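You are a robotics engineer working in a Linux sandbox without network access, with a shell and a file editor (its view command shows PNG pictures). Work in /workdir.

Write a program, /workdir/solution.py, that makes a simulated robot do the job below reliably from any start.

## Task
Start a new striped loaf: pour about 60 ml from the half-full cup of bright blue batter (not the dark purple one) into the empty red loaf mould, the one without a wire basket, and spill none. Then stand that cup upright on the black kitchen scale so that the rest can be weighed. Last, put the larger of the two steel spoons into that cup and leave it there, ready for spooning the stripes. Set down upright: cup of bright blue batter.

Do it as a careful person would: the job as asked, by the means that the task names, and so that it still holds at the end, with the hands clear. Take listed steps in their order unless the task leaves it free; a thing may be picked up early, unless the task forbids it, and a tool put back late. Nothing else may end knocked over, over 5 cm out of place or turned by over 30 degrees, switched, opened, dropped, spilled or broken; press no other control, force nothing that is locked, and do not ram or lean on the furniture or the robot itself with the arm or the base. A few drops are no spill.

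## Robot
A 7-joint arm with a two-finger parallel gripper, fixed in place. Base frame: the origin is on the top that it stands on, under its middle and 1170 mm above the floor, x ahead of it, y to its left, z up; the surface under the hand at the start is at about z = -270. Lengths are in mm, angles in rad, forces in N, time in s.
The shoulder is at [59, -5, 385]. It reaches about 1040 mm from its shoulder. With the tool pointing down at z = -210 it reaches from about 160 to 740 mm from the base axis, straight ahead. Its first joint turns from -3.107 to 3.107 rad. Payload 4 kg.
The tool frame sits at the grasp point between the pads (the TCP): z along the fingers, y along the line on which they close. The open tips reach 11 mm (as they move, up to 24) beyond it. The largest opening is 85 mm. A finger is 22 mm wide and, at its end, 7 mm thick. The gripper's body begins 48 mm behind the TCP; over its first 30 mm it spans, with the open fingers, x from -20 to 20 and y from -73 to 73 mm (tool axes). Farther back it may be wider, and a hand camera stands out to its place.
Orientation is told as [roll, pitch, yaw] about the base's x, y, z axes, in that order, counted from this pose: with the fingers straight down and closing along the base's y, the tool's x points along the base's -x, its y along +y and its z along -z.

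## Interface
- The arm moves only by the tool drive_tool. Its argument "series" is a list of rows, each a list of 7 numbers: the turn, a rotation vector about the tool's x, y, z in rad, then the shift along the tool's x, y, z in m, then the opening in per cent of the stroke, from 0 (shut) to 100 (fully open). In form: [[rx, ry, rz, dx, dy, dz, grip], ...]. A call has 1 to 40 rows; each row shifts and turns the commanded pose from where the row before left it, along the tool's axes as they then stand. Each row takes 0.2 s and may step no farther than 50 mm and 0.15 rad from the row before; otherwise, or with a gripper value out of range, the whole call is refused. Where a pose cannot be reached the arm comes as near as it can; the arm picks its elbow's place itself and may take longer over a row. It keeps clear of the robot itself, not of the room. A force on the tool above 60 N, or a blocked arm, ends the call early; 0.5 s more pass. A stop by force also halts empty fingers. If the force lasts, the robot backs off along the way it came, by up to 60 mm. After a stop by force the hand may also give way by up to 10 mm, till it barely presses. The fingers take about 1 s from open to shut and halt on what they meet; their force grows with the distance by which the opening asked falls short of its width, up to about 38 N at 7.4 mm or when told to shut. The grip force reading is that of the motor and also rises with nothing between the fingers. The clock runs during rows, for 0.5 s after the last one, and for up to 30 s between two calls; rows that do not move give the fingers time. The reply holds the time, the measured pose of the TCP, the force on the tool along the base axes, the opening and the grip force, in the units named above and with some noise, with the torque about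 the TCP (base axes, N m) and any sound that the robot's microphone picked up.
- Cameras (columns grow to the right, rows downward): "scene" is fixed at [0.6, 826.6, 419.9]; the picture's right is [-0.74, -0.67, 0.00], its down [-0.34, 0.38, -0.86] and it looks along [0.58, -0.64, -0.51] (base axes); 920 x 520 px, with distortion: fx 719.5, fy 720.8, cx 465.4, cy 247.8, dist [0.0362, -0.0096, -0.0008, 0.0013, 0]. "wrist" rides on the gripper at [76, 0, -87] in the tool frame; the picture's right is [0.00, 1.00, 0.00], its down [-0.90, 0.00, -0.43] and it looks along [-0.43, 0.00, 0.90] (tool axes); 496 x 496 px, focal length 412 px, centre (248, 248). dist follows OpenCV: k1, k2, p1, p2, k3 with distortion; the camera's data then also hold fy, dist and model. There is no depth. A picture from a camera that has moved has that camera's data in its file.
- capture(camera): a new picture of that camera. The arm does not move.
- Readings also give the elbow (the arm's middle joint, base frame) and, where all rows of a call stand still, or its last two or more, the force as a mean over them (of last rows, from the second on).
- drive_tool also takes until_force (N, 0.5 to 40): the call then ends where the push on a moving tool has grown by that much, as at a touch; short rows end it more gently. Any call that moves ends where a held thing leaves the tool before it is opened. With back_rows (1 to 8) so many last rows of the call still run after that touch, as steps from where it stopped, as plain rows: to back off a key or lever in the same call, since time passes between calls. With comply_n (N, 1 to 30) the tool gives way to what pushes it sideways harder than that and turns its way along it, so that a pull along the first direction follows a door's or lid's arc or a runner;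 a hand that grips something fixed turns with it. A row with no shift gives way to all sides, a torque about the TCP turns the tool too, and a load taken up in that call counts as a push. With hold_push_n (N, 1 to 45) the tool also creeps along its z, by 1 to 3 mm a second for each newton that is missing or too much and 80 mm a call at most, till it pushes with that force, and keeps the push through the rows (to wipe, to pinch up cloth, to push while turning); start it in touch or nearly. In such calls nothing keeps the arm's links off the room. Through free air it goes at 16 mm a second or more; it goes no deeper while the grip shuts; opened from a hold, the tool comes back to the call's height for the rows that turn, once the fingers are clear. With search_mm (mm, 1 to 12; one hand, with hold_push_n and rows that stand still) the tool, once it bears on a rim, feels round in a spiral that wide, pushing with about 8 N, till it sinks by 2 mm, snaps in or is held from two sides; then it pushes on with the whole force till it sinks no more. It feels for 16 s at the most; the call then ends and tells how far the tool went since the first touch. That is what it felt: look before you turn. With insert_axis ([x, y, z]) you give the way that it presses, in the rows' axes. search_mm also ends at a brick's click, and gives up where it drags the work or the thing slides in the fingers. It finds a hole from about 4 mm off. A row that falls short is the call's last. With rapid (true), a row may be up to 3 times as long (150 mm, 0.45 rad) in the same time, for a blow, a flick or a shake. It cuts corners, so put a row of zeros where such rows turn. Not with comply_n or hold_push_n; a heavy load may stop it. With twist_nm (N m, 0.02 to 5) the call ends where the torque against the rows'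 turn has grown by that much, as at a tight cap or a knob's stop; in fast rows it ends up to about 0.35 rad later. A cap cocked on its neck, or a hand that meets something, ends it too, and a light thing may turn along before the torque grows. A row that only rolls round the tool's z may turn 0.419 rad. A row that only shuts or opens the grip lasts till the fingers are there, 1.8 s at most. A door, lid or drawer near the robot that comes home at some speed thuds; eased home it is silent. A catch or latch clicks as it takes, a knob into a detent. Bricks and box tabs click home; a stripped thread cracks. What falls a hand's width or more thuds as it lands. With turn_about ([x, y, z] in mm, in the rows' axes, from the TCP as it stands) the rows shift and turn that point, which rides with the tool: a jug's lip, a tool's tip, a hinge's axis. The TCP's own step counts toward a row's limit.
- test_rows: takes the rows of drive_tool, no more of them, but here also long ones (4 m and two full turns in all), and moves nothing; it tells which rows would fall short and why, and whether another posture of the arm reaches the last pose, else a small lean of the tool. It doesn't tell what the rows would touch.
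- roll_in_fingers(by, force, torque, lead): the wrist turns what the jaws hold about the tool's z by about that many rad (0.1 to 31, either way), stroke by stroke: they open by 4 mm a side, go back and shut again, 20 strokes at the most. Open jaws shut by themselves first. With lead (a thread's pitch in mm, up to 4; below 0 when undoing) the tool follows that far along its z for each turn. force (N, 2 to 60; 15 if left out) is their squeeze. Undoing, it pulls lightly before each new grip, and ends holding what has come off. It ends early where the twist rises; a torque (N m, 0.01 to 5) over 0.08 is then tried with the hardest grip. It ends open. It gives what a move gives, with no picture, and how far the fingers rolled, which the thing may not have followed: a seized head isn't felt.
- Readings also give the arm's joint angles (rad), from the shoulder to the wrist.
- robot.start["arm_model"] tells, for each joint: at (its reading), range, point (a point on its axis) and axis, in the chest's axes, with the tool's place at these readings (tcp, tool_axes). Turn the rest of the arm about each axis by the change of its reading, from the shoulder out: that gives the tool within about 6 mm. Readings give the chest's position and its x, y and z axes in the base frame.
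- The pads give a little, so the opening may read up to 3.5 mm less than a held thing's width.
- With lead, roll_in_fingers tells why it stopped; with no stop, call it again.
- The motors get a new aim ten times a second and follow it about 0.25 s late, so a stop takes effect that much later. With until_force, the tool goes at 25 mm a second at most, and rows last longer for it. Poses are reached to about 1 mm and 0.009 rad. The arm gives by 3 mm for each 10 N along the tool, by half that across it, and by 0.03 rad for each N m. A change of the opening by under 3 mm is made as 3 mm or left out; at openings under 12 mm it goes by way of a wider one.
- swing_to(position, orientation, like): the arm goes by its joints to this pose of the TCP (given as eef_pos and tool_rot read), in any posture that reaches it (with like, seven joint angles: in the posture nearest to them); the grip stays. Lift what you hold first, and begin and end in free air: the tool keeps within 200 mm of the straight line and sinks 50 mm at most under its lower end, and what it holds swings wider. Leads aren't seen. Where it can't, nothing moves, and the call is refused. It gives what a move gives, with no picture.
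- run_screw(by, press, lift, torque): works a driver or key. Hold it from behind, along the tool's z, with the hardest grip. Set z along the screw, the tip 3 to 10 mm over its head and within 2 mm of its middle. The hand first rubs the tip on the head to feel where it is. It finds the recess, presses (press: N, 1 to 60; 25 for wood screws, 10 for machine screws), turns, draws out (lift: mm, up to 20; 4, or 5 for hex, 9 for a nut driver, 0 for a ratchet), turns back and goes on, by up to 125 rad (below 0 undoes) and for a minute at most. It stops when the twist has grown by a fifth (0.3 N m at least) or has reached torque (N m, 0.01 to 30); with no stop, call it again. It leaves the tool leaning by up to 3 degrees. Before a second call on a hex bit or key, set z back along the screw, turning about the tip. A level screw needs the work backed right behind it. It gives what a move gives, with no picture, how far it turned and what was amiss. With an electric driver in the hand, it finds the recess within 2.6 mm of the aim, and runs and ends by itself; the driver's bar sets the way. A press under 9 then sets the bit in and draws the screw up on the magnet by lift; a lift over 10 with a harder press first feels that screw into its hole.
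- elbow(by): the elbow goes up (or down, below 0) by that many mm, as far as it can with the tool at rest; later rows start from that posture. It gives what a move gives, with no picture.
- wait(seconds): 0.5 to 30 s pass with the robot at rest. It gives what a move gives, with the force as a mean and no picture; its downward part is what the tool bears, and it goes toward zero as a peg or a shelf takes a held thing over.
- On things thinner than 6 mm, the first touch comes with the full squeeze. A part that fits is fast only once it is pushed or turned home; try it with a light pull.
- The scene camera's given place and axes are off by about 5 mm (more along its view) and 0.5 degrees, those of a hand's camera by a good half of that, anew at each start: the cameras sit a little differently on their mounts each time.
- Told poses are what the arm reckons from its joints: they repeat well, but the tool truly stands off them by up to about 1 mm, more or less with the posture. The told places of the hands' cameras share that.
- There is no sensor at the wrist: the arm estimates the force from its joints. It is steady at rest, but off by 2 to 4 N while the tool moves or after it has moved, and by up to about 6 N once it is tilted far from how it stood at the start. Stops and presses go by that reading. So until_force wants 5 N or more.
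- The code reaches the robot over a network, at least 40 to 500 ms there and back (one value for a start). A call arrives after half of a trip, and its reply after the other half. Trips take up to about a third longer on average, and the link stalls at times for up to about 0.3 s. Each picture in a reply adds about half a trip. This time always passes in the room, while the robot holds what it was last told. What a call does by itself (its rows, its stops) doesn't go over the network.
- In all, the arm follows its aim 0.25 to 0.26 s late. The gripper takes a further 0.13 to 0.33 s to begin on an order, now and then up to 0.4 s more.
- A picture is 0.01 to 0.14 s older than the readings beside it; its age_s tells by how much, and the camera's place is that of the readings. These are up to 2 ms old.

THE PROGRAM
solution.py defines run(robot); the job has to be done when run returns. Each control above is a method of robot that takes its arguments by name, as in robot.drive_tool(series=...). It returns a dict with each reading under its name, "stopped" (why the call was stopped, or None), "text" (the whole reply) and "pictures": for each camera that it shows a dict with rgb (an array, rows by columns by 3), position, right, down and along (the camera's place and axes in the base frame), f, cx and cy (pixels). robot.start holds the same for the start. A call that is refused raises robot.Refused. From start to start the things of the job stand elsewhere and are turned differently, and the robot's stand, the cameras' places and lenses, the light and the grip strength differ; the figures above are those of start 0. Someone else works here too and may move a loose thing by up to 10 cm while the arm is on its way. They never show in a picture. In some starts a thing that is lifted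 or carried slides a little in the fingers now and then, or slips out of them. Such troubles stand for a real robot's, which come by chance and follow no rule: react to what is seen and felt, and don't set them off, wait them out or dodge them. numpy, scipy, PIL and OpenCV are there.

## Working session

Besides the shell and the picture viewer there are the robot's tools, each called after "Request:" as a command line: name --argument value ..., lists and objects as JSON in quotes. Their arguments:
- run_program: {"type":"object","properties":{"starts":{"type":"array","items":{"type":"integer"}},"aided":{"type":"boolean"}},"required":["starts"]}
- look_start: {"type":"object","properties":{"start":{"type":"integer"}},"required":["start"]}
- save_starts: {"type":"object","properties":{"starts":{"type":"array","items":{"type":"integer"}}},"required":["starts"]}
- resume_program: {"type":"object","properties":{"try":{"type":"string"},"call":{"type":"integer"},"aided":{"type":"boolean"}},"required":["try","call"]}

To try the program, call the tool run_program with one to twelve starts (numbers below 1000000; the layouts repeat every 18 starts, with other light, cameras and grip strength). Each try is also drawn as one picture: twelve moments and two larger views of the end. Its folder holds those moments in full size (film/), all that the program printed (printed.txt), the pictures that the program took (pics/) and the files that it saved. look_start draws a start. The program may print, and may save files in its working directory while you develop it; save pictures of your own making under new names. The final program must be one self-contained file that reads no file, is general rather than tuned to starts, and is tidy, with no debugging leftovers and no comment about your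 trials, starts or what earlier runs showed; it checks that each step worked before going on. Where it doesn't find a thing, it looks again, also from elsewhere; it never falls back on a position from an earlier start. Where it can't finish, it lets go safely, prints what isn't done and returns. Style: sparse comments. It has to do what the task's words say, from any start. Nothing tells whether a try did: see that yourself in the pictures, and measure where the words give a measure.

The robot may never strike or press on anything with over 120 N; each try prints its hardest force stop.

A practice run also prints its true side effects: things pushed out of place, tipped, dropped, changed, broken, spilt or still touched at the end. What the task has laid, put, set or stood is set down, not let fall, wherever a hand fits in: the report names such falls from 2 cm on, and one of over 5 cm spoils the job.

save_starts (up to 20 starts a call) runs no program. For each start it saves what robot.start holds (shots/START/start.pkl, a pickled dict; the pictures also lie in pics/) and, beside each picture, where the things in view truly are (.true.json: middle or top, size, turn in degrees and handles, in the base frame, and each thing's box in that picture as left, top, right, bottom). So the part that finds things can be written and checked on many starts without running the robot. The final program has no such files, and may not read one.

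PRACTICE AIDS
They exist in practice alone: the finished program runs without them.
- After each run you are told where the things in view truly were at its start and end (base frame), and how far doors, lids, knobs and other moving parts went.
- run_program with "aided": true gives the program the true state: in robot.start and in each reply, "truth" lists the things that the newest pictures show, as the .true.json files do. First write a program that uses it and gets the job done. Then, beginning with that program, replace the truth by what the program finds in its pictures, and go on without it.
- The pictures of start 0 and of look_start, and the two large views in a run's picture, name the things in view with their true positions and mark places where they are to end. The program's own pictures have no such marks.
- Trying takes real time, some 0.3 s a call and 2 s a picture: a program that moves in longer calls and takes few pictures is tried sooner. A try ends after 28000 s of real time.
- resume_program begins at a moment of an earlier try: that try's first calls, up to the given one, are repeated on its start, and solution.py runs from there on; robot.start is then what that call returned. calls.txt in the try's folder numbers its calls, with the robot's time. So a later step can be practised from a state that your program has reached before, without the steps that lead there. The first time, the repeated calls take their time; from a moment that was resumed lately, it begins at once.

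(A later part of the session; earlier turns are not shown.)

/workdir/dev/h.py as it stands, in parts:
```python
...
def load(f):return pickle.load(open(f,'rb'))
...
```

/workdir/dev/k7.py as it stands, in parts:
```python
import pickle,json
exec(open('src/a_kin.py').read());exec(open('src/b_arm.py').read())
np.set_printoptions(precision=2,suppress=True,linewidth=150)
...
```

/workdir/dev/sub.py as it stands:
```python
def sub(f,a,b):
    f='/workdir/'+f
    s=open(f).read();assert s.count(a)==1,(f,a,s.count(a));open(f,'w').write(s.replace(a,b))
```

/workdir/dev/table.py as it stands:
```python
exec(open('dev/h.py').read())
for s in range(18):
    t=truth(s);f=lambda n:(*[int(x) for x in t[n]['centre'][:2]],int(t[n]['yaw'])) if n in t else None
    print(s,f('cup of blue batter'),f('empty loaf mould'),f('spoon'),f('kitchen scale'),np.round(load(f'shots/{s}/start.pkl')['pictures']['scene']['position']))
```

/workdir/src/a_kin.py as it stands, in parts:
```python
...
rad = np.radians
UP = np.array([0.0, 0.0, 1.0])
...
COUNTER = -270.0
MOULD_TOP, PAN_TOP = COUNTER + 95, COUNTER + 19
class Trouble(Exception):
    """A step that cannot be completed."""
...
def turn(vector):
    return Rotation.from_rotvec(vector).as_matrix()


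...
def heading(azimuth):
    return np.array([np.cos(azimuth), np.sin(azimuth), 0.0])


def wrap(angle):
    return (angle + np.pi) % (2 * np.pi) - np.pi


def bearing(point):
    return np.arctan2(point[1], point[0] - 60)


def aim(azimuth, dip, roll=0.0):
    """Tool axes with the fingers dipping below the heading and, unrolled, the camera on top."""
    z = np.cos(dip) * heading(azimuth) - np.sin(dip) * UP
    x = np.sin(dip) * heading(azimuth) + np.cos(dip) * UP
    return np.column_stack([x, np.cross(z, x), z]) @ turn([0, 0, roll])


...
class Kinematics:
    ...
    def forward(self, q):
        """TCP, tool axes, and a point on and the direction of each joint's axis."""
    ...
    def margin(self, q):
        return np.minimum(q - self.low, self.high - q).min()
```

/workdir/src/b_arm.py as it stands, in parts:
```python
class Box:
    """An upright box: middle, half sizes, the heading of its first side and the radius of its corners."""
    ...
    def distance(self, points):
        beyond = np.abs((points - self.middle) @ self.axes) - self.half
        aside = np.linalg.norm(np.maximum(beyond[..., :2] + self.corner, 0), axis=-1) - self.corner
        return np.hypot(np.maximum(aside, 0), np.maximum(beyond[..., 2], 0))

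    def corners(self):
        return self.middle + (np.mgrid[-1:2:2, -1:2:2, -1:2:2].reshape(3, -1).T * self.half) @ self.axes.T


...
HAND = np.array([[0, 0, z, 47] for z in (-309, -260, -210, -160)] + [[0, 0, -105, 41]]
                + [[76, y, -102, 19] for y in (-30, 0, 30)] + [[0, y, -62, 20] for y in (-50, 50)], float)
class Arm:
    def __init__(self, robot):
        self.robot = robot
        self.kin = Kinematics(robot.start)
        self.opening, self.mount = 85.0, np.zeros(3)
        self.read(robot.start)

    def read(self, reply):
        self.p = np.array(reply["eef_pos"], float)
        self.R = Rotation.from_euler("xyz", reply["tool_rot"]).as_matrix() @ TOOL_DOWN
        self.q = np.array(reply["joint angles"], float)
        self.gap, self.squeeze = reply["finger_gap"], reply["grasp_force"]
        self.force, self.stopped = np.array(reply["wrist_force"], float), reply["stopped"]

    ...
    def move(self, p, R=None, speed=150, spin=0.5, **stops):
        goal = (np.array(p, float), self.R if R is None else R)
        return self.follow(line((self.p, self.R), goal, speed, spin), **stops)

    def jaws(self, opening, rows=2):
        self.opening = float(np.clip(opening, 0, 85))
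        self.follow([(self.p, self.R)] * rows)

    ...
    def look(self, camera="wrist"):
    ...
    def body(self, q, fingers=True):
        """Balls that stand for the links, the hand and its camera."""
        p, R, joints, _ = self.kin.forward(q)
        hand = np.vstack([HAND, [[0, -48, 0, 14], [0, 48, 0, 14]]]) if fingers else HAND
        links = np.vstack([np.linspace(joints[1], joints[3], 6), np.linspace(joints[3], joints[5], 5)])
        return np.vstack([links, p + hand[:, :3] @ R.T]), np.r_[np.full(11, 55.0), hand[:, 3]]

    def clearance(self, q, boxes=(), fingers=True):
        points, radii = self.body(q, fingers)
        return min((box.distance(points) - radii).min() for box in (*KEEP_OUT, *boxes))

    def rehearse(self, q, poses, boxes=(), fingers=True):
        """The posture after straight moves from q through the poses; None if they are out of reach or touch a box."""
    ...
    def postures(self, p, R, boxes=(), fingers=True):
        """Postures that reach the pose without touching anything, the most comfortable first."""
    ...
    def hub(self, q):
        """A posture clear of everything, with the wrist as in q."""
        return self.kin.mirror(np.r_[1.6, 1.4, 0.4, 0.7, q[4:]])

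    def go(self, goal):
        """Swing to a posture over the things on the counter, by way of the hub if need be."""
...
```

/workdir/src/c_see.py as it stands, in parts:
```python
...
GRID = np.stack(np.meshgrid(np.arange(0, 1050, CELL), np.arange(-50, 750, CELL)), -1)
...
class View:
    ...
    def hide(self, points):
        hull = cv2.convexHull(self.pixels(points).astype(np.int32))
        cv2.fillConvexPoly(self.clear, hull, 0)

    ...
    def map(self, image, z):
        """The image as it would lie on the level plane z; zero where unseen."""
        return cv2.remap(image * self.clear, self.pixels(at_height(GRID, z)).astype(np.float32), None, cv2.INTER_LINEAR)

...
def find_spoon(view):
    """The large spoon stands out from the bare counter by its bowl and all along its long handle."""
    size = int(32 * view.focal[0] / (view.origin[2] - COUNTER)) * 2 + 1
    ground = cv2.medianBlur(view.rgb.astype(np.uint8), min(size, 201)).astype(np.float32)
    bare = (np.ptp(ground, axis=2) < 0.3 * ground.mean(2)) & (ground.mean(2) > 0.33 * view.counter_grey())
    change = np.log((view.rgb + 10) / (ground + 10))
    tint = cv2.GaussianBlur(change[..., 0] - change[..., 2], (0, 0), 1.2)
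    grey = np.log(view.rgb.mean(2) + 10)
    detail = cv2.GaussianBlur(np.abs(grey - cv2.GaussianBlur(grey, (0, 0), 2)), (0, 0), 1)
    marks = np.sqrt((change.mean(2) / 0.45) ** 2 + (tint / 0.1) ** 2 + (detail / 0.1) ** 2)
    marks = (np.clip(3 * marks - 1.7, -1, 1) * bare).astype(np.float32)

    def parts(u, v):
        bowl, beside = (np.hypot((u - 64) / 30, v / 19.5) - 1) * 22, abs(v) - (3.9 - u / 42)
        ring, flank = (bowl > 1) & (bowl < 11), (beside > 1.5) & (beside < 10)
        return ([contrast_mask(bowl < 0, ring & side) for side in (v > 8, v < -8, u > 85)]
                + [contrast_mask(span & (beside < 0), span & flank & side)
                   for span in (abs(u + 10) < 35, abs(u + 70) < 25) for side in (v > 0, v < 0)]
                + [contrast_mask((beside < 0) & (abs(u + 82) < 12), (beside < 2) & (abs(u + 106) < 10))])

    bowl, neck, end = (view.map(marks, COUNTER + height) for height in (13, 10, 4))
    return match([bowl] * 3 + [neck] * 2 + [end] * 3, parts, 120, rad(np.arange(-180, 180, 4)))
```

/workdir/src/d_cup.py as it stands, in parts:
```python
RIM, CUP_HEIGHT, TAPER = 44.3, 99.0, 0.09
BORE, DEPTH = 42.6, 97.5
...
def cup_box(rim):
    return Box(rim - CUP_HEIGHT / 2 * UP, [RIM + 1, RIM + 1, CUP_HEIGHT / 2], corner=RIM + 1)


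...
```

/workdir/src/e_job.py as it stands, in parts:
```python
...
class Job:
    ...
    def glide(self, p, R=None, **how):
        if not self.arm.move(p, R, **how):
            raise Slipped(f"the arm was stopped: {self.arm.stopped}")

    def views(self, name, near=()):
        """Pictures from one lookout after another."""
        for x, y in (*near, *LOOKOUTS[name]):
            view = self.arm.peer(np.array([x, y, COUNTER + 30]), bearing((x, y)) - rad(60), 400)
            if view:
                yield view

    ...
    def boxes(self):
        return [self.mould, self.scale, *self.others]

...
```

```bash
cd /workdir && cat src/e_job.py dev/log.py dev/e13.py dev/e12.py dev/h.py dev/s1.py dev/sub.py
```

```text
SIDE_DIP, GRIP_HEIGHT = rad(22), 56.0
CARRY = MOULD_TOP + 35 + CUP_HEIGHT
LOOKOUTS = {"mould": [(740, 370), (620, 480), (760, 280), (560, 330)],
            "scale": [(410, 220), (480, 300), (350, 320)],
            "spare cup": [(190, 340)],
            "cup": [(440, 420), (360, 480), (560, 480), (400, 280), (600, 340)],
            "spoon": [(560, 510), (430, 490), (700, 510), (330, 470), (480, 370), (680, 340)]}


class Job:
    def __init__(self, robot):
        self.arm = Arm(robot)
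        self.mould = self.scale = self.rim = self.held = self.filled = None
        self.others = []

    def glide(self, p, R=None, **how):
        if not self.arm.move(p, R, **how):
            raise Slipped(f"the arm was stopped: {self.arm.stopped}")

    def views(self, name, near=()):
        """Pictures from one lookout after another."""
        for x, y in (*near, *LOOKOUTS[name]):
            view = self.arm.peer(np.array([x, y, COUNTER + 30]), bearing((x, y)) - rad(60), 400)
            if view:
                yield view

    def locate(self, name, finder, least):
        seen = []
        for view in self.views(name):
            seen.append(view)
            box, score = finder(seen)
            if score > least:
                return box
        raise Trouble(f"the {name} was not found")

    def locate_cup(self, floor=COUNTER, near=()):
        for view in self.views("cup", near):
            rim, score = find_cup(view, floor)
            if score > 0.3:
                return rim
        raise Trouble("the cup of blue batter was not found standing")

    def survey(self):
        first = self.arm.look()
        self.arm.unfold()
        self.arm.mount = find_mount([self.arm.look(), first])
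        self.mould = self.locate("mould", find_mould, 0.6)
        self.scale = self.locate("scale", find_scale, 0.45)
        for view in self.views("spare cup"):
            rim, score = find_cup(view, blue=False)
            if score > 0.2:
                self.others.append(cup_box(rim))

    def boxes(self):
        return [self.mould, self.scale, *self.others]

    def side_grip(self, rim, azimuth, back=0.0, above=0.0):
        R = aim(azimuth, SIDE_DIP)
        return rim + (GRIP_HEIGHT - CUP_HEIGHT + above) * UP - 5 * heading(azimuth) - back * R[:, 2], R

    def side_approach(self, rim):
        """The heading with the most room for the hand beside a cup, and the posture to begin it from."""
        arm, options = self.arm, []
        for azimuth in bearing(rim) - rad(np.arange(30, 100, 7)):
            way = [self.side_grip(rim, azimuth, *stage) for stage in ((100, 120), (100, 0), (0, 0))]
            for hover in [q for q in arm.postures(*way[0]) if abs(q[6]) < 1.5][:1]:
                q = arm.rehearse(hover, way[1:], self.boxes())
                if q is not None:
                    options.append((min(arm.clearance(q, self.boxes()), 25) + 100 * arm.kin.margin(q), azimuth, hover))
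        if not options:
            raise Trouble("the cup is out of reach")
        return max(options, key=lambda option: option[0])[1:]

    def take_cup(self, floor=COUNTER):
        arm = self.arm
        rim = self.locate_cup(floor)
        azimuth, hover = self.side_approach(rim)
        arm.go(hover)
        depths, shore = np.arange(25, 75, 0.2), 0
        for back, speed in ((100, 150), (55, 80), (0, 50)):
            self.glide(*self.side_grip(rim, azimuth, back), speed=speed)
            view = arm.look()
            rim, axis, seen = fit_rim(view, rim, UP)
            if seen < 0.65 or axis[2] < 0.99 or abs(rim[2] - floor - CUP_HEIGHT) > 6:
                raise Slipped("the cup is no longer where it stood")
            shore = shore + shore_scores(view, rim, depths)
        self.filled = self.filled or volume(depths[shore.argmax()])
        self.glide(*self.side_grip(rim, azimuth), speed=30)
        self.held = arm.R.T @ (rim - arm.p), arm.R.T @ UP
        arm.jaws(72, 4)
        self.check_cup()
        self.glide(arm.p + 15 * UP, speed=40)
        self.check_cup()

    def check_cup(self):
        """Keep a gentle hold of the cup and see how it now sits in the fingers."""
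        arm = self.arm
        while arm.squeeze < 10 and arm.opening > 62:
            arm.jaws(arm.opening - 3.1, 3)
        if arm.gap < arm.opening + 1:
            raise Slipped("the cup is not in the fingers")
        *held, seen = track_rim(arm.look(), *self.held)
        if seen > 0.7:
            self.held = held

    def cup_pose(self, rim, azimuth, tilt=np.zeros(3)):
        """The tool's pose that puts the held cup's rim there, tilted by a rotation vector."""
        R = aim(azimuth, SIDE_DIP)
        R = turn(tilt) @ turn(np.cross(R @ self.held[1], UP)) @ R
        return rim - R @ self.held[0], R

    def carry(self, xy=None, azimuth=None):
        """Take the cup upright, above the moulds, to a place and a heading; what is left out stays."""
        arm = self.arm
        start = np.r_[(arm.p + arm.R @ self.held[0])[:2], np.arctan2(arm.R[1, 2], arm.R[0, 2])]
        goal = np.r_[start[:2] if xy is None else xy[:2], start[2] if azimuth is None else azimuth]
        for x, y, azimuth in np.linspace(start, goal, int(abs(goal[2] - start[2]) / rad(45)) + 2)[1:]:
            self.glide(*self.cup_pose(np.array([x, y, CARRY]), azimuth), speed=100, spin=0.4)
            arm.raise_elbow()

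    def pour_pose(self, tilt):
        """The cup tilted along the mould towards the robot, its lip low over the middle line."""
        outward = bearing(self.mould.middle)
        nearer = self.mould.yaw + np.pi * (np.cos(self.mould.yaw - outward) > 0)
        forward = nearer + np.clip(wrap(outward + rad(138) - nearer), -rad(22), rad(22)) + tilt / 2 - rad(46)
        lip, way = self.mould.middle + 50 * heading(nearer), heading(forward)
        lip[2] = MOULD_TOP + 35 + CUP_HEIGHT * max(np.cos(tilt + TAPER), 0)
        rim = lip - RIM * (np.cos(tilt) * way - np.sin(tilt) * UP)
        return self.cup_pose(rim, wrap(forward - rad(64)), tilt * np.cross(UP, way))

    def tilt(self, angle, rate):
        """Turn the cup about its lip to an angle, in degrees and degrees a second."""
        arm = self.arm
        start = np.degrees(np.arccos(arm.R[2] @ self.held[1]))
        angles = np.linspace(start, angle, int(np.ceil(5 * abs(angle - start) / rate)) + 1)
        first, *poses = (self.pour_pose(rad(angle)) for angle in angles)
        if not arm.follow(line((arm.p, arm.R), first, 60, 0.25) + poses):
            raise Slipped(f"the pour was stopped: {arm.stopped}")

    def pour(self):
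        arm = self.arm
        p, R = self.pour_pose(0)
        self.carry()
        self.carry(p + R @ self.held[0], bearing(p) - rad(30))
        self.carry(azimuth=np.arctan2(R[1, 2], R[0, 2]))
        self.check_cup()
        self.tilt(50, 15)
        self.check_cup()
        self.tilt(FINAL, RATE)
        arm.wait(HOLD)
        arm.look()
        self.tilt(0, 18)
        arm.wait(5)
        self.carry(azimuth=bearing(p) - rad(35))
        self.check_cup()

    def stand_cup(self):
        arm = self.arm
        pan = np.r_[(self.scale.middle - 18 * heading(self.scale.yaw))[:2], PAN_TOP + CUP_HEIGHT]
        azimuth = self.side_approach(pan)[0]
        self.carry(pan, azimuth)
        self.glide(*self.cup_pose(pan + 20 * UP, azimuth), speed=70)
        self.check_cup()
        self.glide(*self.cup_pose(pan + 6 * UP, azimuth), speed=40)
        arm.move(*self.cup_pose(pan - 1.5 * UP, azimuth), speed=8, until_force=7)
        self.let_go_of_cup()

    def let_go_of_cup(self):
        arm = self.arm
        arm.jaws(85, 4)
        self.held = None
        arm.move(arm.p - 95 * arm.R[:, 2], speed=70)
        arm.move(arm.p + 110 * UP)


import pickle as _pk, sys as _sys
np.set_printoptions(precision=2,suppress=True,linewidth=170)
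_N=[0];_LAST={}
class _Spy:
    def __init__(s,robot):s._r=robot
    def __getattr__(s,k):return getattr(s._r,k)
    def capture(s,camera):
        r=s._r.capture(camera=camera);_LAST['r']=r;return r
_init=Arm.__init__
def _init2(self,robot):_init(self,_Spy(robot))
Arm.__init__=_init2
_look=Arm.look
def _who(k):
    f=_sys._getframe(k);out=[]
    while f and f.f_code.co_name!='run':
        if f.f_code.co_name not in('peer','views','follow','move','glide','swing','go','<genexpr>'):out.append(f.f_code.co_name)
        f=f.f_back
    return '.'.join(out[:2][::-1]) or 'run'
def note(*a):open('moves.txt','a').write('# '+' '.join(str(x) for x in a)+'\n')
def _look2(self,camera='wrist'):
    v=_look(self,camera);r=_LAST['r']
    name=f'{_N[0]:02d}_{_who(2)}_{camera[0]}';_N[0]+=1;note(name)
    _pk.dump(dict(pic=r['pictures'][camera],p=self.p,R=self.R,q=self.q,truth=r.get('truth'),gap=self.gap,mount=self.mount),open(name+'.pkl','wb'))
    return v
Arm.look=_look2
_read=Arm.read
def _read2(self,r):
    _read(self,r);self.reply=r
    extra=[l for l in r.get('text','').split('\n') if any(w in l for w in('sound','leant','short','heard','thud'))]
    open('moves.txt','a').write(f"{r['clock']} {_who(2)} {self.p.round(1)} q{self.q} F{self.force} gap {self.gap} {self.squeeze} {self.stopped or ''} {extra or ''}\n")
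Arm.read=_read2
def _spy(name):
    f=globals()[name]
    def g(*a,**k):
        o=f(*a,**k)
        note(name,*[(x.middle,round(np.degrees(x.yaw),1)) if isinstance(x,Box) else np.round(x,2) for x in (o if isinstance(o,tuple) else [o])]);return o
    globals()[name]=g
for _n in('find_mount','find_mould','find_scale','find_cup','find_spoon','track_rim'):_spy(_n)
_CALLS=[0]
def _getattr(s,k):
    a=getattr(s._r,k)
    if k in('drive_tool','swing_to','elbow','wait','test_rows'):
        def f(*x,**y):_CALLS[0]+=1;return a(*x,**y)
        return f
    return a
_Spy.__getattr__=_getattr
def _cap(s,camera):
    _CALLS[0]+=1;r=s._r.capture(camera=camera);_LAST['r']=r;return r
_Spy.capture=_cap
def checkpoint(j,name):
    j.arm.wait(.5)
    st={k:v for k,v in j.__dict__.items() if k!='arm'}
    st={k:(('box',v.__dict__) if isinstance(v,Box) else ('boxes',[b.__dict__ for b in v]) if isinstance(v,list) and v and isinstance(v[0],Box) else ('raw',v)) for k,v in st.items()}
    _pk.dump(dict(job=st,kin=j.arm.kin.__dict__,mount=j.arm.mount,opening=j.arm.opening),open(f'cp_{name}.state','wb'))
    print('checkpoint',name,'call',_CALLS[0],j.arm.reply['clock'])
def restore(robot):
    import base64
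    s=_pk.loads(base64.b64decode(STATE))
    def box(d):b=Box.__new__(Box);b.__dict__.update(d);return b
    Kinematics.__init__=lambda self,start:self.__dict__.update(s['kin'])
    j=Job(robot);j.arm.mount=s['mount'];j.arm.opening=s['opening']
    for k,(t,v) in s['job'].items():setattr(j,k,box(v) if t=='box' else [box(b) for b in v] if t=='boxes' else v)
    return j
def weigh(j):
    j.arm.peer(j.scale.middle+[0,40,0],rad(-75),330)

FINAL,RATE,HOLD=92,15,6
def run(robot):
    j=Job(robot);arm=j.arm;j.survey();j.take_cup();print('V0',round(j.filled,1))
    j.pour()
    j.stand_cup()
    P=j.scale.middle+[0,-18,50]
    arm.peer(P+[0,90,-40],rad(-15),330)
    arm.peer(P,rad(-125),260)
    n=j.mould.yaw+np.pi*(np.cos(j.mould.yaw)<0)
    arm.peer(j.mould.middle-50*heading(n)-40*UP,n,380)
FINAL=93
def run(robot):
    j=Job(robot);arm=j.arm;j.survey();j.take_cup();print('V0',round(j.filled,1))
    real=j.mould
    j.mould=Box([min(real.middle[0],700)-30,real.middle[1]+122,real.middle[2]],real.half,0.0)
    B=j.mould.middle+[-50,0,-40]
    j.pour()
    j.mould=real
    j.stand_cup();weigh(j)
    arm.peer(B,bearing(B)-rad(50),300)
    for n in('spoon',):
        for v,_ in zip(j.views(n),range(1)):pass
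import pickle,json,glob,time,sys,os
for _f in sorted(glob.glob('/workdir/src/[a-d]_*.py')):exec(open(_f).read())
np.set_printoptions(precision=2,suppress=True,linewidth=170)
def load(f):return pickle.load(open(f,'rb'))
def mk(d,mount=np.zeros(3)):
    w=d['pic']['rgb'].shape[1]==496
    v=View(d['pic'],d['p'],d['R'])
    if w:
        v.origin=d['p']+d['R']@CAMERA+(d.get('mount',0*mount) if not mount.any() else mount)@v.axes
        for side in(-1,1):
            v.hide(d['p']+np.array([[x,side*y,z] for x in(-13,13) for y,z in((d['gap']/2-1,26-d['gap']*.15),(d['gap']/2+12,26-d['gap']*.15),(d['gap']/2-1,-60),(78,-45))])@d['R'].T)
    return v
def truth(s):
    t={}
    for f in glob.glob(f'/workdir/shots/{s%18}/pics/*.true.json'):t.update({x['name']:x for x in json.load(open(f))['things']})
    return t
def dy(a,b,m=360):return round((np.degrees(a)-b+m/2)%m-m/2,1)
exec(open('/workdir/dev/h.py').read())
ims=[]
for f in ['018_start0/06*','019_start2/19*','019_start14/19*','019_start1/19*','019_start4/19*','018_start0/07*']:
    s=int(f.split('start')[1].split('/')[0]);t=truth(s)['spoon'];v=mk(load(glob.glob('runs/'+f+'.pkl')[0]))
    u,w=np.meshgrid(np.arange(-105,105,.125),np.arange(-24,24,.125))
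    z=np.interp(u,[-95,-50,25,35,95],[2,6,17,17,13])
    P=np.array([*t['centre'][:2],COUNTER])+np.stack([u,-w,z],-1)@turn(rad(t['yaw'])*UP).T
    im=cv2.remap(v.rgb,v.pixels(P).astype(np.float32),None,cv2.INTER_CUBIC)[...,::-1].clip(0,255).astype(np.uint8).copy()
    im[32::80,40::80]=(0,0,255);im[33::80,40::80]=(0,0,255);im[32::80,41::80]=(0,0,255);im[33::80,41::80]=(0,0,255)
    ims.append(im[::,::])
cv2.imwrite('/tmp/m.png',cv2.resize(np.vstack(ims),None,fx=.7,fy=.7,interpolation=cv2.INTER_AREA))
def sub(f,a,b):
    f='/workdir/'+f
    s=open(f).read();assert s.count(a)==1,(f,a,s.count(a));open(f,'w').write(s.replace(a,b))
```

```bash
cd /workdir && python3 dev/table.py; cat dev/show.py dev/crop.py dev/b1.py; ls runs; ls runs/020_start0 2>/dev/null | head -50; nproc
```

```text
0 (441, 386, -55) (711, 326, 172) (688, 529, -154) None [  1. 827. 420.]
1 (450, 420, 180) (700, 420, 180) (460, 571, -88) None [1022.   35.  610.]
2 (500, 370, 180) (746, 334, 171) (655, 520, 16) None [268. 899. 550.]
3 (500, 370, 180) (719, 382, -13) (631, 547, 20) (420, 200, 180) [149. 768. 611.]
4 (481, 382, -28) (723, 317, 8) (589, 546, -13) None [213. 704. 677.]
5 (427, 384, -62) (750, 370, 180) (680, 528, -177) (420, 200, 180) [-15. 465. 606.]
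6 (469, 373, 88) (750, 370, 180) (586, 508, 160) None [512. 878. 657.]
7 (371, 372, -91) (688, 372, -5) (454, 527, -118) None [1027.  819.  501.]
8 (456, 434, -147) (700, 420, 180) (447, 564, 169) None [-83. 508. 578.]
9 (500, 435, 85) (750, 420, 180) (400, 564, 99) (420, 250, 180) [ 72. 913. 472.]
10 (500, 370, 180) (733, 296, -1) (592, 503, 13) (420, 200, 180) [-32. 683. 483.]
11 (332, 374, -10) (630, 331, 171) (387, 516, -1) (370, 200, 180) [945. 732. 475.]
12 (387, 384, -157) (723, 378, -17) (541, 535, -2) (420, 200, 180) [1278.  324.  396.]
13 (452, 382, 77) (747, 318, -8) (497, 532, -138) (420, 200, 180) [1108.  391.  669.]
14 (396, 384, 46) (750, 370, 180) (513, 437, 86) None [400. 904. 545.]
15 (500, 370, 180) (717, 359, 178) (530, 564, -23) (420, 200, 180) [ 212. 1004.  435.]
16 (325, 376, -165) (684, 347, 14) (663, 512, -161) None [-84. 602. 559.]
17 (450, 370, 180) (684, 357, -179) (589, 466, -11) (370, 200, 180) [ 17. 722. 511.]
import sys,pickle,cv2,numpy as np
# show.py out cols scale files...
out,cols,sc=sys.argv[1],int(sys.argv[2]),float(sys.argv[3])
ims=[]
for f in sys.argv[4:]:
    im=pickle.load(open(f,'rb'))['pic']['rgb'][:,:,::-1].copy() if f.endswith('pkl') else cv2.imread(f)
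    im=cv2.resize(im,None,fx=sc,fy=sc,interpolation=cv2.INTER_CUBIC if sc>1 else cv2.INTER_AREA)
    cv2.putText(im,'/'.join(f.split('/')[1:]).replace('pics/','').replace('start','s')[:-4],(4,14),0,.45,(0,255,255),1)
    ims.append(im)
H=max(i.shape[0] for i in ims);W=max(i.shape[1] for i in ims)
rows=(len(ims)+cols-1)//cols
M=np.zeros((H*rows,W*cols,3),np.uint8)
for k,i in enumerate(ims):M[k//cols*H:k//cols*H+i.shape[0],k%cols*W:k%cols*W+i.shape[1]]=i
cv2.imwrite(out,M)
import sys,pickle,cv2,numpy as np
exec(open('/workdir/dev/h.py').read())
# crop.py out cols half scale x,y,z files
out,cols,half,sc=sys.argv[1],int(sys.argv[2]),int(sys.argv[3]),float(sys.argv[4]);P=np.array(eval(sys.argv[5]),float)
ims=[]
for f in sys.argv[6:]:
    d=load(f);c=mk(d).pixels(P)
    im=cv2.getRectSubPix(d['pic']['rgb'][:,:,::-1].copy(),(2*half,2*half),tuple(map(float,c)))
    im=cv2.resize(im,None,fx=sc,fy=sc,interpolation=cv2.INTER_CUBIC)
    cv2.putText(im,f.split('/')[-1][:2]+' '+f.split('/')[1][:3],(4,14),0,.45,(0,255,255),1);ims.append(im)
while len(ims)%cols:ims.append(0*ims[0])
cv2.imwrite(out,np.vstack([np.hstack(ims[i:i+cols]) for i in range(0,len(ims),cols)]))
exec(open('/workdir/dev/h.py').read())
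for f in sys.argv[1:]:
    d=load(f);v=mk(d)
    m=v.map(np.where(v.glare(),np.float32(-.1),v.blueness()),COUNTER+9)>0
    n,lab,st,c=cv2.connectedComponentsWithStats(m.astype(np.uint8))
    k=1+st[1:,4].argmax();pts=GRID[lab==k].astype(np.float32)
    h=cv2.convexHull(pts);A=cv2.contourArea(h)+cv2.arcLength(h,True)*CELL/2
    (cx,cy),(a,b),ang=cv2.minAreaRect(h)
    print(f[5:30],'area',round(A),'dia',round(2*np.sqrt(A/np.pi),1),'c',round(cx),round(cy),'ab',round(a),round(b),'cam',v.origin.round())
002_start0
003_start6
004_start6
005_start6
006_start6
007_start6
008_start6
009_start6
010_start6
011_start0
011_start12
011_start15
011_start4
012_start4
013_start0
013_start13
013_start15
013_start8
014_start13
015_start13
016_start13
017_start0
018_start0
019_start1
019_start11
019_start14
019_start2
019_start4
019_start6
019_start7
019_start9
020_start10
020_start11
020_start12
020_start13
020_start15
020_start16
020_start17
020_start3
020_start5
020_start8
2
```

View /workdir/start0/pics/000_scene.png

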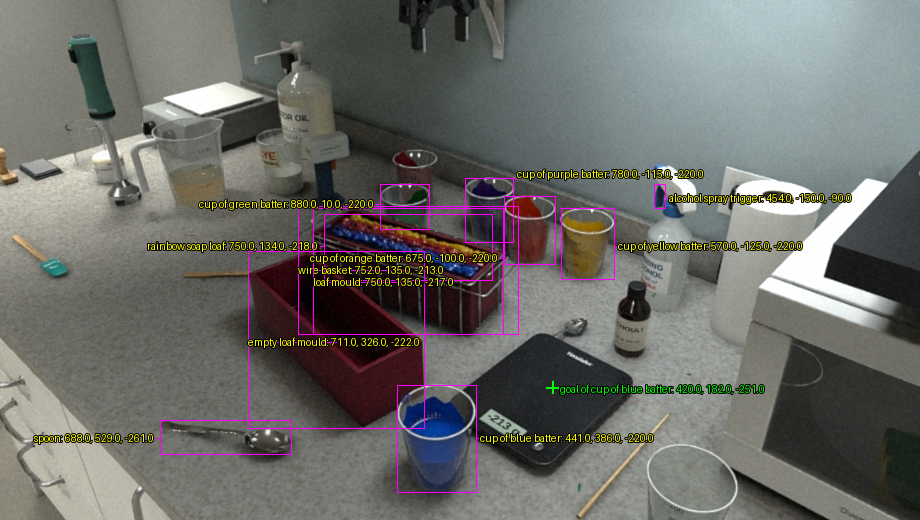

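```bash
cd /workdir && ls runs/018_start0 runs/019_start2 runs/020_start10 | head -120; python3 dev/show.py /tmp/m.png 2 1.4 runs/018_start0/06*.pkl runs/018_start0/07*.pkl; python3 - <<'E'
import json,glob
for f in glob.glob('/workdir/shots/0/pics/*.true.json'):
    for t in json.load(open(f))['things']:
        if 'spoon' in t['name']: print(t)
E
```

```text
runs/018_start0:
00_check_cup_w.pkl
01_check_cup_w.pkl
02_check_cup_w.pkl
03_stand_cup.check_cup_w.pkl
04_stand_cup.let_go_of_cup_w.pkl
05_weigh_w.pkl
06_run_w.pkl
07_run_w.pkl
calls.txt
film
film.png
moves.txt
pics
printed.txt
solution.py

runs/019_start2:
00_survey_w.pkl
01_survey_w.pkl
02_survey.locate_w.pkl
03_survey.locate_w.pkl
04_survey_w.pkl
05_take_cup.locate_cup_w.pkl
06_take_cup_w.pkl
07_take_cup_w.pkl
08_take_cup_w.pkl
09_take_cup.check_cup_w.pkl
10_take_cup.check_cup_w.pkl
11_tilt.check_cup_w.pkl
12_tilt.check_cup_w.pkl
13_tilt.check_cup_w.pkl
14_pour.check_cup_w.pkl
15_tilt.check_cup_w.pkl
16_pour.check_cup_w.pkl
17_stand_cup.check_cup_w.pkl
18_weigh_w.pkl
19_run_w.pkl
20_run_w.pkl
21_run_w.pkl
calls.txt
film
film.png
moves.txt
pics
printed.txt
solution.py

runs/020_start10:
00_survey_w.pkl
01_survey_w.pkl
02_survey.locate_w.pkl
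03_survey.locate_w.pkl
04_survey.locate_w.pkl
05_survey_w.pkl
06_take_cup.locate_cup_w.pkl
07_take_cup_w.pkl
08_take_cup_w.pkl
09_take_cup_w.pkl
10_take_cup.check_cup_w.pkl
11_take_cup.check_cup_w.pkl
12_pour.check_cup_w.pkl
13_pour.check_cup_w.pkl
14_pour_w.pkl
15_pour.check_cup_w.pkl
16_stand_cup.check_cup_w.pkl
17_run_w.pkl
18_run_w.pkl
19_run_w.pkl
calls.txt
film
film.png
moves.txt
pics
printed.txt
solution.py
{'name': 'spoon', 'centre': [688.0, 529.0, -261.0], 'size': [189.0, 39.0, 18.0], 'yaw': -154.0, 'tilt': 0, 'foot_top_z': [-270.0, -252.0], 'handles': [[712.0, 540.0, -262.0]]}
{'name': 'spoon', 'centre': [688.0, 529.0, -261.0], 'size': [189.0, 39.0, 18.0], 'yaw': -154.0, 'tilt': 0, 'foot_top_z': [-270.0, -252.0], 'handles': [[712.0, 540.0, -262.0]], 'box': [160, 420, 291, 454]}
```

View /tmp/m.png

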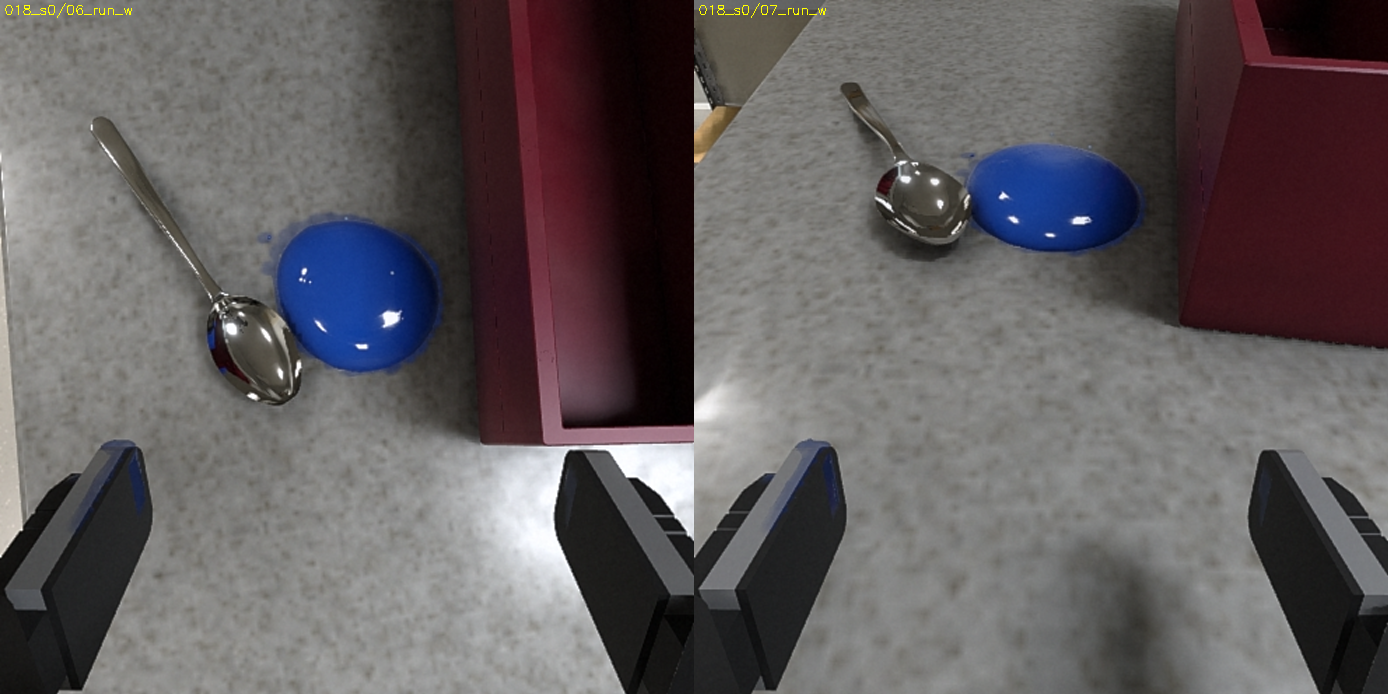

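```bash
cd /workdir && cat > src/f_spoon.py <<'E'

    def locate_spoon(self, near=()):
        for view in self.views("spoon", near):
            for box in self.boxes():
                view.hide(box.corners())
            xy, yaw, score = find_spoon(view)
            if score > 0.48:
                return np.r_[xy, COUNTER], turn(yaw * UP)
        raise Trouble("the large spoon was not found")

    def spoon_grip(self, spoon, grip, above=0.0):
        """The pose with the lowest corners of the pads beside the handle, just over the counter."""
        (middle, axes), (along, turned, dip) = spoon, grip
        azimuth = np.arctan2(axes[1, 0], axes[0, 0]) + turned
        height = 23.5 * np.sin(dip) + 11 * np.cos(dip) + CLEAR + above
        return middle + along * axes[:, 0] - 10 * np.cos(dip) * heading(azimuth) + height * UP, aim(azimuth, dip)

    def spoon_approach(self, spoon, grip, after=()):
        """The posture over the spoon from which this grip, and the poses after it, can be reached."""
        way = [self.spoon_grip(spoon, grip), *after]
        for hover in self.arm.postures(*self.spoon_grip(spoon, grip, HOVER), self.boxes()):
            if self.arm.rehearse(hover, way, self.boxes(), fingers=False) is not None:
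                return hover
        return None

    def take_spoon(self, spoon, grip, hover):
        arm = self.arm
        arm.go(hover)
        arm.look()
        self.glide(*self.spoon_grip(spoon, grip, 45))
        arm.look()
        arm.jaws(32)
        self.glide(*self.spoon_grip(spoon, grip, 8), speed=60)
        arm.look()
        TOUCH(self, spoon, grip)
        arm.move(*self.spoon_grip(spoon, grip), speed=15, until_force=8)
        arm.jaws(0, 4)
        arm.look()
        self.held = arm.R.T @ (spoon[0] - arm.p), arm.R.T @ spoon[1]
        self.glide(arm.p + 8 * UP, speed=30)
        arm.look()

    def shift_spoon(self, spoon):
        """Bring the spoon nearer, low over the counter, and turn its bowl away from the robot."""
        arm = self.arm
        middle, axes = spoon
        for share in (1, 0.75, 0.5, 0):
            for place in np.array(STAGES):
                swivel = share * wrap(bearing(place) - np.arctan2(axes[1, 0], axes[0, 0]))
                way = [(middle + k * (place - middle), turn(k * swivel * UP) @ axes) for k in np.linspace(0, 1, 6)]
                outline = np.vstack([p + SPOON @ R.T for p, R in way[1:]])
                if min(box.distance(outline).min() for box in self.boxes()) < 15:
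                    continue
                for grip in SHIFT_GRIPS:
                    poses = [self.spoon_grip(stage, grip, 8) for stage in way]
                    hover = self.spoon_approach(spoon, grip, poses)
                    if hover is not None:
                        note('shift', share, place, np.degrees(swivel), grip)
                        self.take_spoon(spoon, grip, hover)
                        for pose in poses[1:]:
                            self.glide(*pose, speed=120, spin=0.7)
                        arm.look()
                        arm.move(*self.spoon_grip(way[-1], grip), speed=15, until_force=8)
                        self.let_go_of_spoon(UP)
                        return place
        raise Trouble("the spoon is out of reach")

    def let_go_of_spoon(self, away):
        arm = self.arm
        arm.jaws(35, 4)
        arm.look()
        self.held, arm.load = None, []
        arm.move(arm.p + 60 * away, speed=60)
        arm.opening = 85.0
        arm.look()
        arm.move(arm.p + 60 * UP)

    def dipped(self, rim, azimuth, depth):
        """The pose that holds the spoon steeply, its tip this deep in the cup."""
        R = turn(azimuth * UP) @ turn([0, SPOON_PITCH, 0]) @ self.held[1].T
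        tip = rim + (6 + 0.1 * depth) * heading(azimuth) - depth * UP
        return tip - R @ (self.held[0] + self.held[1] @ SPOON_TIP), R

    def dip_approach(self, rim):
        arm, options = self.arm, []
        for azimuth in bearing(rim) + rad(np.arange(-20, 130, 15)):
            for hover in arm.postures(*self.dipped(rim, azimuth, -40)):
                q = arm.rehearse(hover, [self.dipped(rim, azimuth, DEPTH)])
                if q is not None:
                    room = min(arm.clearance(hover), arm.clearance(q), 60)
                    ease = min(arm.kin.margin(hover), arm.kin.margin(q), 0.4)
                    options.append((room + 100 * ease - 4 * np.abs(hover - arm.q).sum(), azimuth, hover))
        if not options:
            raise Trouble("the cup is out of reach with the spoon")
        return max(options, key=lambda option: option[0])[1:]

    def put_spoon(self, rim):
        arm = self.arm
        spoon = self.locate_spoon()
        for _ in range(4):
            hover = self.spoon_approach(spoon, LAST_GRIP)
            if hover is not None:
                break
            spoon = self.locate_spoon([self.shift_spoon(spoon)[:2]])
        self.take_spoon(spoon, LAST_GRIP, hover)
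        arm.load = [[*(self.held[0] + self.held[1] @ SPOON_TIP), 10]]
        self.glide(arm.p + 40 * UP, speed=80)
        arm.look()
        self.glide(arm.p + 130 * UP)
        azimuth, hover = self.dip_approach(rim)
        note('dip', np.degrees(azimuth), hover)
        arm.go(hover)
        arm.look()
        arm.look("scene")
        self.glide(*self.dipped(rim, azimuth, -8), speed=60)
        arm.look()
        self.glide(*self.dipped(rim, azimuth, 45), speed=50)
        arm.look()
        arm.move(*self.dipped(rim, azimuth, DEPTH - 2), speed=20, until_force=6)
        arm.look()
        arm.look("scene")
        self.let_go_of_spoon(-arm.R[:, 2])
        arm.look()
        arm.look("scene")
E
python3 - <<'E'
exec(open('/workdir/dev/sub.py').read())
sub('src/e_job.py','''CARRY = MOULD''','''HOVER, SPOON_PITCH, CLEAR = 135.0, rad(65), 1.0
LAST_GRIP = (-42, 0, rad(45))
SHIFT_GRIPS = [(-10, turned, rad(dip)) for dip in (90, 70, 48) for turned in (0, np.pi)]
STAGES = [(400, 480, COUNTER), (340, 480, COUNTER), (440, 520, COUNTER)]
CARRY = MOULD''')
sub('src/b_arm.py','''        self.opening, self.mount = 85.0, np.zeros(3)''','''        self.opening, self.mount, self.load = 85.0, np.zeros(3), []''')
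sub('src/b_arm.py','''        hand = np.vstack([HAND, [[0, -48, 0, 14], [0, 48, 0, 14]]]) if fingers else HAND''','''        hand = np.vstack([HAND, *(self.load or [[0, -48, 0, 14], [0, 48, 0, 14]])]) if fingers else HAND''')
sub('src/c_see.py','''    bowl, neck, end = (view.map(marks, COUNTER + height) for height in (13, 10, 4))''','''    bowl, neck, end = (view.map(marks, COUNTER + height) * (GRID[..., 1] > 150) for height in (13, 10, 4))''')
E
cat >> src/d_cup.py <<'E'


# Half of the spoon's outline as it lies, from the handle's end to the bowl's tip: along, across, height.
SPOON = np.array([[-94.5, 0, 2], [-92.5, 4, 2], [-88, 5.8, 2], [-70, 5.8, 4], [-50, 5.2, 6], [-25, 4.2, 10],
                  [0, 3.2, 14], [25, 2.7, 16], [32, 3.5, 16], [36, 8.5, 15], [42, 14, 15], [50, 17.8, 14],
                  [62, 19.5, 14], [72, 18, 13], [82, 14, 13], [90, 8.5, 13], [94.5, 0, 13]])
SPOON_TIP = SPOON[-1]
E
cat > dev/k12.py <<'E'
import pickle,glob,json,time,sys
exec(''.join(open(f).read() for f in sorted(glob.glob('/workdir/src/[a-f]_*.py'))))
np.set_printoptions(precision=2,suppress=True,linewidth=170)
def truth(s):
    t={}
    for f in glob.glob(f'/workdir/shots/{s%18}/pics/*.true.json'):t.update({x['name']:x for x in json.load(open(f))['things']})
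    return t
class R0:pass
def note(*a):print('   ',*a)
def mkjob(s):
    r=R0();r.start=pickle.load(open(f'/workdir/shots/{s}/start.pkl','rb'));j=Job(r);t=truth(s)
    m=t['empty loaf mould'];j.mould=Box([*m['centre'][:2],-222.5],[154,52,47.5],rad(m['yaw']))
    o=np.array(t['loaf mould']['centre'][:2])-[750,135] if 'loaf mould' in t else np.zeros(2)
    j.pan=np.array([420+o[0],182+o[1],PAN_TOP+CUP_HEIGHT])
    j.scale=Box([420+o[0],200+o[1],-260.5],[110,85,9.5],np.pi/2);j.others=[cup_box(np.array([175+o[0],280+o[1],-171]))]
    sp=t['spoon'];j.sp=np.r_[sp['centre'][:2],COUNTER],turn(rad(sp['yaw'])*UP)
    j.arm.q=j.arm.hub(np.r_[0,0,0,0,-.9,-1.2,.2])
    return j
if __name__=='__main__':
  for s in range(18):
    j=mkjob(s);t0=time.time();sp=j.sp
    print(s,j.pan)
    class Stop(Exception):pass
    def ts(spoon,grip,hover):raise Stop
    j.take_spoon=ts
    h=j.spoon_approach(sp,LAST_GRIP)
    if h is None:
        try:j.shift_spoon(sp)
        except Stop:pass
        except Trouble as e:print(e)
    else:
        print('    direct',h)
        p,R=j.spoon_grip(sp,LAST_GRIP);j.held=R.T@(sp[0]-p),R.T@sp[1];j.arm.q=h
        j.arm.load=[[*(j.held[0]+j.held[1]@SPOON_TIP),10]]
        try:
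            az,hv=j.dip_approach(j.pan);print('    dip',round(np.degrees(az-bearing(j.pan))),hv,round(j.arm.clearance(hv)),j.arm.kin.forward(hv)[2][3])
        except Trouble as e:print(e)
    print('    t',round(time.time()-t0,1))
E
python3 dev/k12.py
```

```text
0 [ 420.  182. -152.]
the spoon is out of reach
    t 0.6
1 [ 420.  182. -152.]
    shift 0.75 [ 340.  480. -270.] 110.80767212735304 (-10, 3.141592653589793, np.float64(1.2217304763960306))
    t 1.2
2 [ 420.  182. -152.]
    direct [ 0.97  1.56  0.09  1.13 -1.16 -0.43  0.54]
    dip -20 [ 0.99  1.23  0.91  1.82 -1.07  1.14  0.61] 14 [286.48 327.25 521.67]
    t 0.1
3 [ 420.  182. -152.]
the spoon is out of reach
    t 0.9
4 [ 420.  182. -152.]
the spoon is out of reach
    t 0.5
5 [ 420.  182. -152.]
the spoon is out of reach
    t 0.6
6 [ 420.  182. -152.]
the spoon is out of reach
    t 1.0
7 [ 420.  182. -152.]
    shift 0.75 [ 340.  480. -270.] 133.30767212735304 (-10, 3.141592653589793, np.float64(1.2217304763960306))
    t 1.4
8 [ 370.  232. -152.]
    shift 0.5 [ 400.  480. -270.] -57.155606719816596 (-10, 3.141592653589793, np.float64(1.2217304763960306))
    t 1.2
9 [ 420.  182. -152.]
    direct [ 0.72  1.49  0.09  1.44  1.24 -0.77 -0.32]
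    dip 100 [ 1.22  1.21  0.91  2.03  1.84 -0.51 -0.42] 40 [202.94 368.71 528.94]
    t 0.1
10 [ 420.  182. -152.]
    direct [ 1.07  1.52  0.09  1.31 -1.14 -0.53  0.35]
    dip -20 [ 0.98  1.23  0.91  1.82 -1.07  1.14  0.61] 14 [286.46 327.15 521.58]
    t 0.1
11 [ 420.  182. -152.]
    direct [ 1.51  1.52  0.09  1.29 -1.9  -0.74  0.5 ]
    dip -20 [ 0.99  1.23  0.91  1.83 -1.07  1.14  0.61] 14 [286.52 327.29 521.59]
    t 0.1
12 [ 420.  182. -152.]
    direct [ 1.24  1.59  0.09  1.01 -1.92 -0.7   0.82]
    dip -5 [ 1.02  1.23  0.91  1.81 -1.    1.1   0.79] 16 [276.74 334.11 521.12]
    t 0.1
13 [ 420.  182. -152.]
    shift 0.75 [ 340.  480. -270.] -121.69232787264696 (-10, 3.141592653589793, np.float64(1.2217304763960306))
    t 1.1
14 [ 420.  182. -152.]
    direct [ 0.43  1.49  0.09  1.51  1.24 -0.81 -0.24]
    dip 115 [ 1.22  1.21  0.91  2.08  1.57 -0.48  0.08] 39 [202.41 368.46 530.42]
    t 0.1
15 [ 420.  182. -152.]
the spoon is out of reach
    t 0.0
16 [ 370.  182. -152.]
    shift 0 [ 400.  480. -270.] -0.0 (-10, 3.141592653589793, np.float64(0.8377580409572782))
    t 1.0
17 [ 420.  182. -152.]
    direct [-1.87 -1.63 -2.65  1.01 -2.53 -0.52  1.09]
    dip 25 [-2.11 -1.24 -2.22  1.79 -0.89  0.97  1.2 ] 27 [250.24 351.42 517.28]
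    t 0.1
```

```bash
cd /workdir && cat > dev/k13.py <<'E'
__name__='x'
exec(open('/workdir/dev/k12.py').read())
for s in (0,3,4,5,6,15):
    j=mkjob(s);a=j.arm;print(s,j.sp[0],a.kin.upper,a.kin.fore,a.kin.hand,list(truth(s))[:30] if s==0 else '')
    for grip in (LAST_GRIP,(-42,0,rad(40)),(-10,np.pi,rad(48)),(10,np.pi,rad(42)),(-10,np.pi,rad(60))):
        for up in (HOVER,0):
            p,R=j.spoon_grip(j.sp,grip,up)
            span=np.linalg.norm(p-309*R[:,2]-a.kin.shoulder)
            qs=[q for sw in (0.1,0.3,.55) for q in a.kin.postures(p,R,sw)]
            print('  ',np.round(grip,2),up,round(span),[(round(q[5],2),round(q[3],2),round(a.clearance(q,j.boxes(),up>0))) for q in qs])
E
python3 dev/k13.py 2>&1 | sed 's/np.float64//g'
```

```text
0 [ 688.  529. -270.] 420.7845612212347 314.35167858971727 309.5002260247659 ['cup of blue batter', 'empty loaf mould', 'kitchen scale pan', 'spoon', 'rainbow soap loaf', 'wire basket', 'loaf mould', 'cup of green batter', 'cup of purple batter', 'cup of orange batter', 'alcohol spray trigger', 'cup of yellow batter']
   [-42.     0.     0.79] 135.0 1117 []
   [-42.     0.     0.79] 0 1158 []
   [-42.    0.    0.7] 135.0 1140 []
   [-42.    0.    0.7] 0 1183 []
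   [-10.     3.14   0.84] 135.0 679 [((-0.17), (0.8), 112), ((0.17), (0.8), 112), ((-0.09), (0.8), 112), ((0.09), (0.8), 112), ((0.07), (0.81), 112)]
   [-10.     3.14   0.84] 0 742 []
   [10.    3.14  0.73] 135.0 652 [((-0.32), (0.98), 102), ((0.32), (0.98), 102), ((-0.25), (0.98), 102), ((0.25), (0.98), 102), ((-0.18), (0.99), 102), ((0.18), (0.99), 102)]
   [10.    3.14  0.73] 0 722 [((-0.25), (0.4), 32), ((0.25), (0.39), 32), ((-0.2), (0.4), 32), ((0.2), (0.4), 32), ((-0.15), (0.41), 32), ((0.15), (0.41), 32)]
   [-10.     3.14   1.05] 135.0 714 [((-0.48), (0.5), 114), ((0.48), (0.5), 114), ((-0.48), (0.5), 114), ((0.48), (0.5), 114), ((-0.5), (0.51), 114), ((0.5), (0.51), 114)]
   [-10.     3.14   1.05] 0 767 []
3 [ 631.  547. -270.] 420.8540121246787 314.32718947050057 309.5001668490015 
   [-42.     0.     0.79] 135.0 621 [((-0.42), (1.15), 55), ((0.42), (1.15), 55), ((-0.31), (1.15), 55), ((0.31), (1.15), 55), ((-0.18), (1.16), 55)]
   [-42.     0.     0.79] 0 692 [((-0.4), (0.71), 0), ((0.4), (0.7), 0), ((-0.33), (0.71), 0), ((0.33), (0.71), 0), ((-0.23), (0.72), 0), ((0.23), (0.71), 0)]
   [-42.    0.    0.7] 135.0 617 [((-0.54), (1.17), 54), ((0.54), (1.17), 54), ((-0.44), (1.17), 54), ((0.43), (1.17), 54), ((-0.31), (1.18), 54)]
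   [-42.    0.    0.7] 0 692 [((-0.5), (0.7), 3), ((0.5), (0.7), 3), ((-0.43), (0.71), 3), ((0.43), (0.7), 3), ((-0.33), (0.71), 3), ((0.33), (0.71), 3)]
   [-10.     3.14   0.84] 135.0 1015 []
   [-10.     3.14   0.84] 0 1059 []
   [10.    3.14  0.73] 135.0 1062 []
   [10.    3.14  0.73] 0 1106 []
   [-10.     3.14   1.05] 135.0 957 []
   [-10.     3.14   1.05] 0 997 []
4 [ 589.  546. -270.] 420.7514714493316 314.30674947561545 309.50037784657206 
   [-42.     0.     0.79] 135.0 718 [((-0.96), (0.44), 146), ((0.96), (0.44), 146), ((-0.94), (0.43), 146), ((0.94), (0.43), 146), ((-0.92), (0.43), 146), ((0.92), (0.43), 146)]
   [-42.     0.     0.79] 0 780 []
   [-42.    0.    0.7] 135.0 723 [((-1.02), (0.37), 146), ((1.02), (0.37), 146), ((-1.0), (0.36), 146), ((1.0), (0.36), 146), ((-0.98), (0.36), 146), ((0.98), (0.36), 146)]
   [-42.    0.    0.7] 0 788 []
   [-10.     3.14   0.84] 135.0 922 []
   [-10.     3.14   0.84] 0 969 []
   [10.    3.14  0.73] 135.0 957 []
   [10.    3.14  0.73] 0 1006 []
   [-10.     3.14   1.05] 135.0 877 []
   [-10.     3.14   1.05] 0 921 []
5 [ 680.  528. -270.] 420.73258639273314 314.31740412773524 309.50018434898493 
   [-42.     0.     0.79] 135.0 1076 []
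   [-42.     0.     0.79] 0 1118 []
   [-42.    0.    0.7] 135.0 1097 []
   [-42.    0.    0.7] 0 1141 []
   [-10.     3.14   0.84] 135.0 715 [((-0.61), (0.48), 74), ((0.61), (0.48), 74), ((-0.57), (0.49), 74), ((0.57), (0.49), 74), ((-0.54), (0.49), 74), ((0.54), (0.49), 74)]
   [-10.     3.14   0.84] 0 775 []
   [10.    3.14  0.73] 135.0 698 [((-0.6), (0.65), 72), ((0.6), (0.65), 72), ((-0.53), (0.65), 72), ((0.53), (0.65), 72), ((-0.47), (0.66), 72), ((0.47), (0.66), 72)]
   [10.    3.14  0.73] 0 764 []
   [-10.     3.14   1.05] 135.0 737 []
   [-10.     3.14   1.05] 0 789 []
6 [ 586.  508. -270.] 420.79414433482964 314.4052702997644 309.49999806494725 
   [-42.     0.     0.79] 135.0 924 []
   [-42.     0.     0.79] 0 973 []
   [-42.    0.    0.7] 135.0 943 []
   [-42.    0.    0.7] 0 993 []
   [-10.     3.14   0.84] 135.0 718 [((-0.99), (0.44), 66), ((0.99), (0.44), 66), ((-0.96), (0.45), 66), ((0.96), (0.45), 66), ((-0.93), (0.46), 66), ((0.93), (0.45), 66)]
   [-10.     3.14   0.84] 0 778 []
   [10.    3.14  0.73] 135.0 721 [((-1.07), (0.4), 77), ((1.07), (0.4), 77), ((-1.04), (0.4), 77), ((1.04), (0.4), 77), ((-1.01), (0.41), 77), ((1.01), (0.41), 77)]
   [10.    3.14  0.73] 0 785 []
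   [-10.     3.14   1.05] 135.0 716 [((-0.93), (0.47), 66), ((0.93), (0.47), 66), ((-0.91), (0.48), 66), ((0.91), (0.48), 66), ((0.9), (0.48), 66)]
   [-10.     3.14   1.05] 0 769 []
15 [ 530.  564. -270.] 420.79539959784427 314.2842603401498 309.50000945101965 
   [-42.     0.     0.79] 135.0 757 []
   [-42.     0.     0.79] 0 816 []
   [-42.    0.    0.7] 135.0 766 []
   [-42.    0.    0.7] 0 828 []
   [-10.     3.14   0.84] 135.0 858 []
   [-10.     3.14   0.84] 0 909 []
   [10.    3.14  0.73] 135.0 888 []
   [10.    3.14  0.73] 0 940 []
   [-10.     3.14   1.05] 135.0 822 []
   [-10.     3.14   1.05] 0 869 []
```

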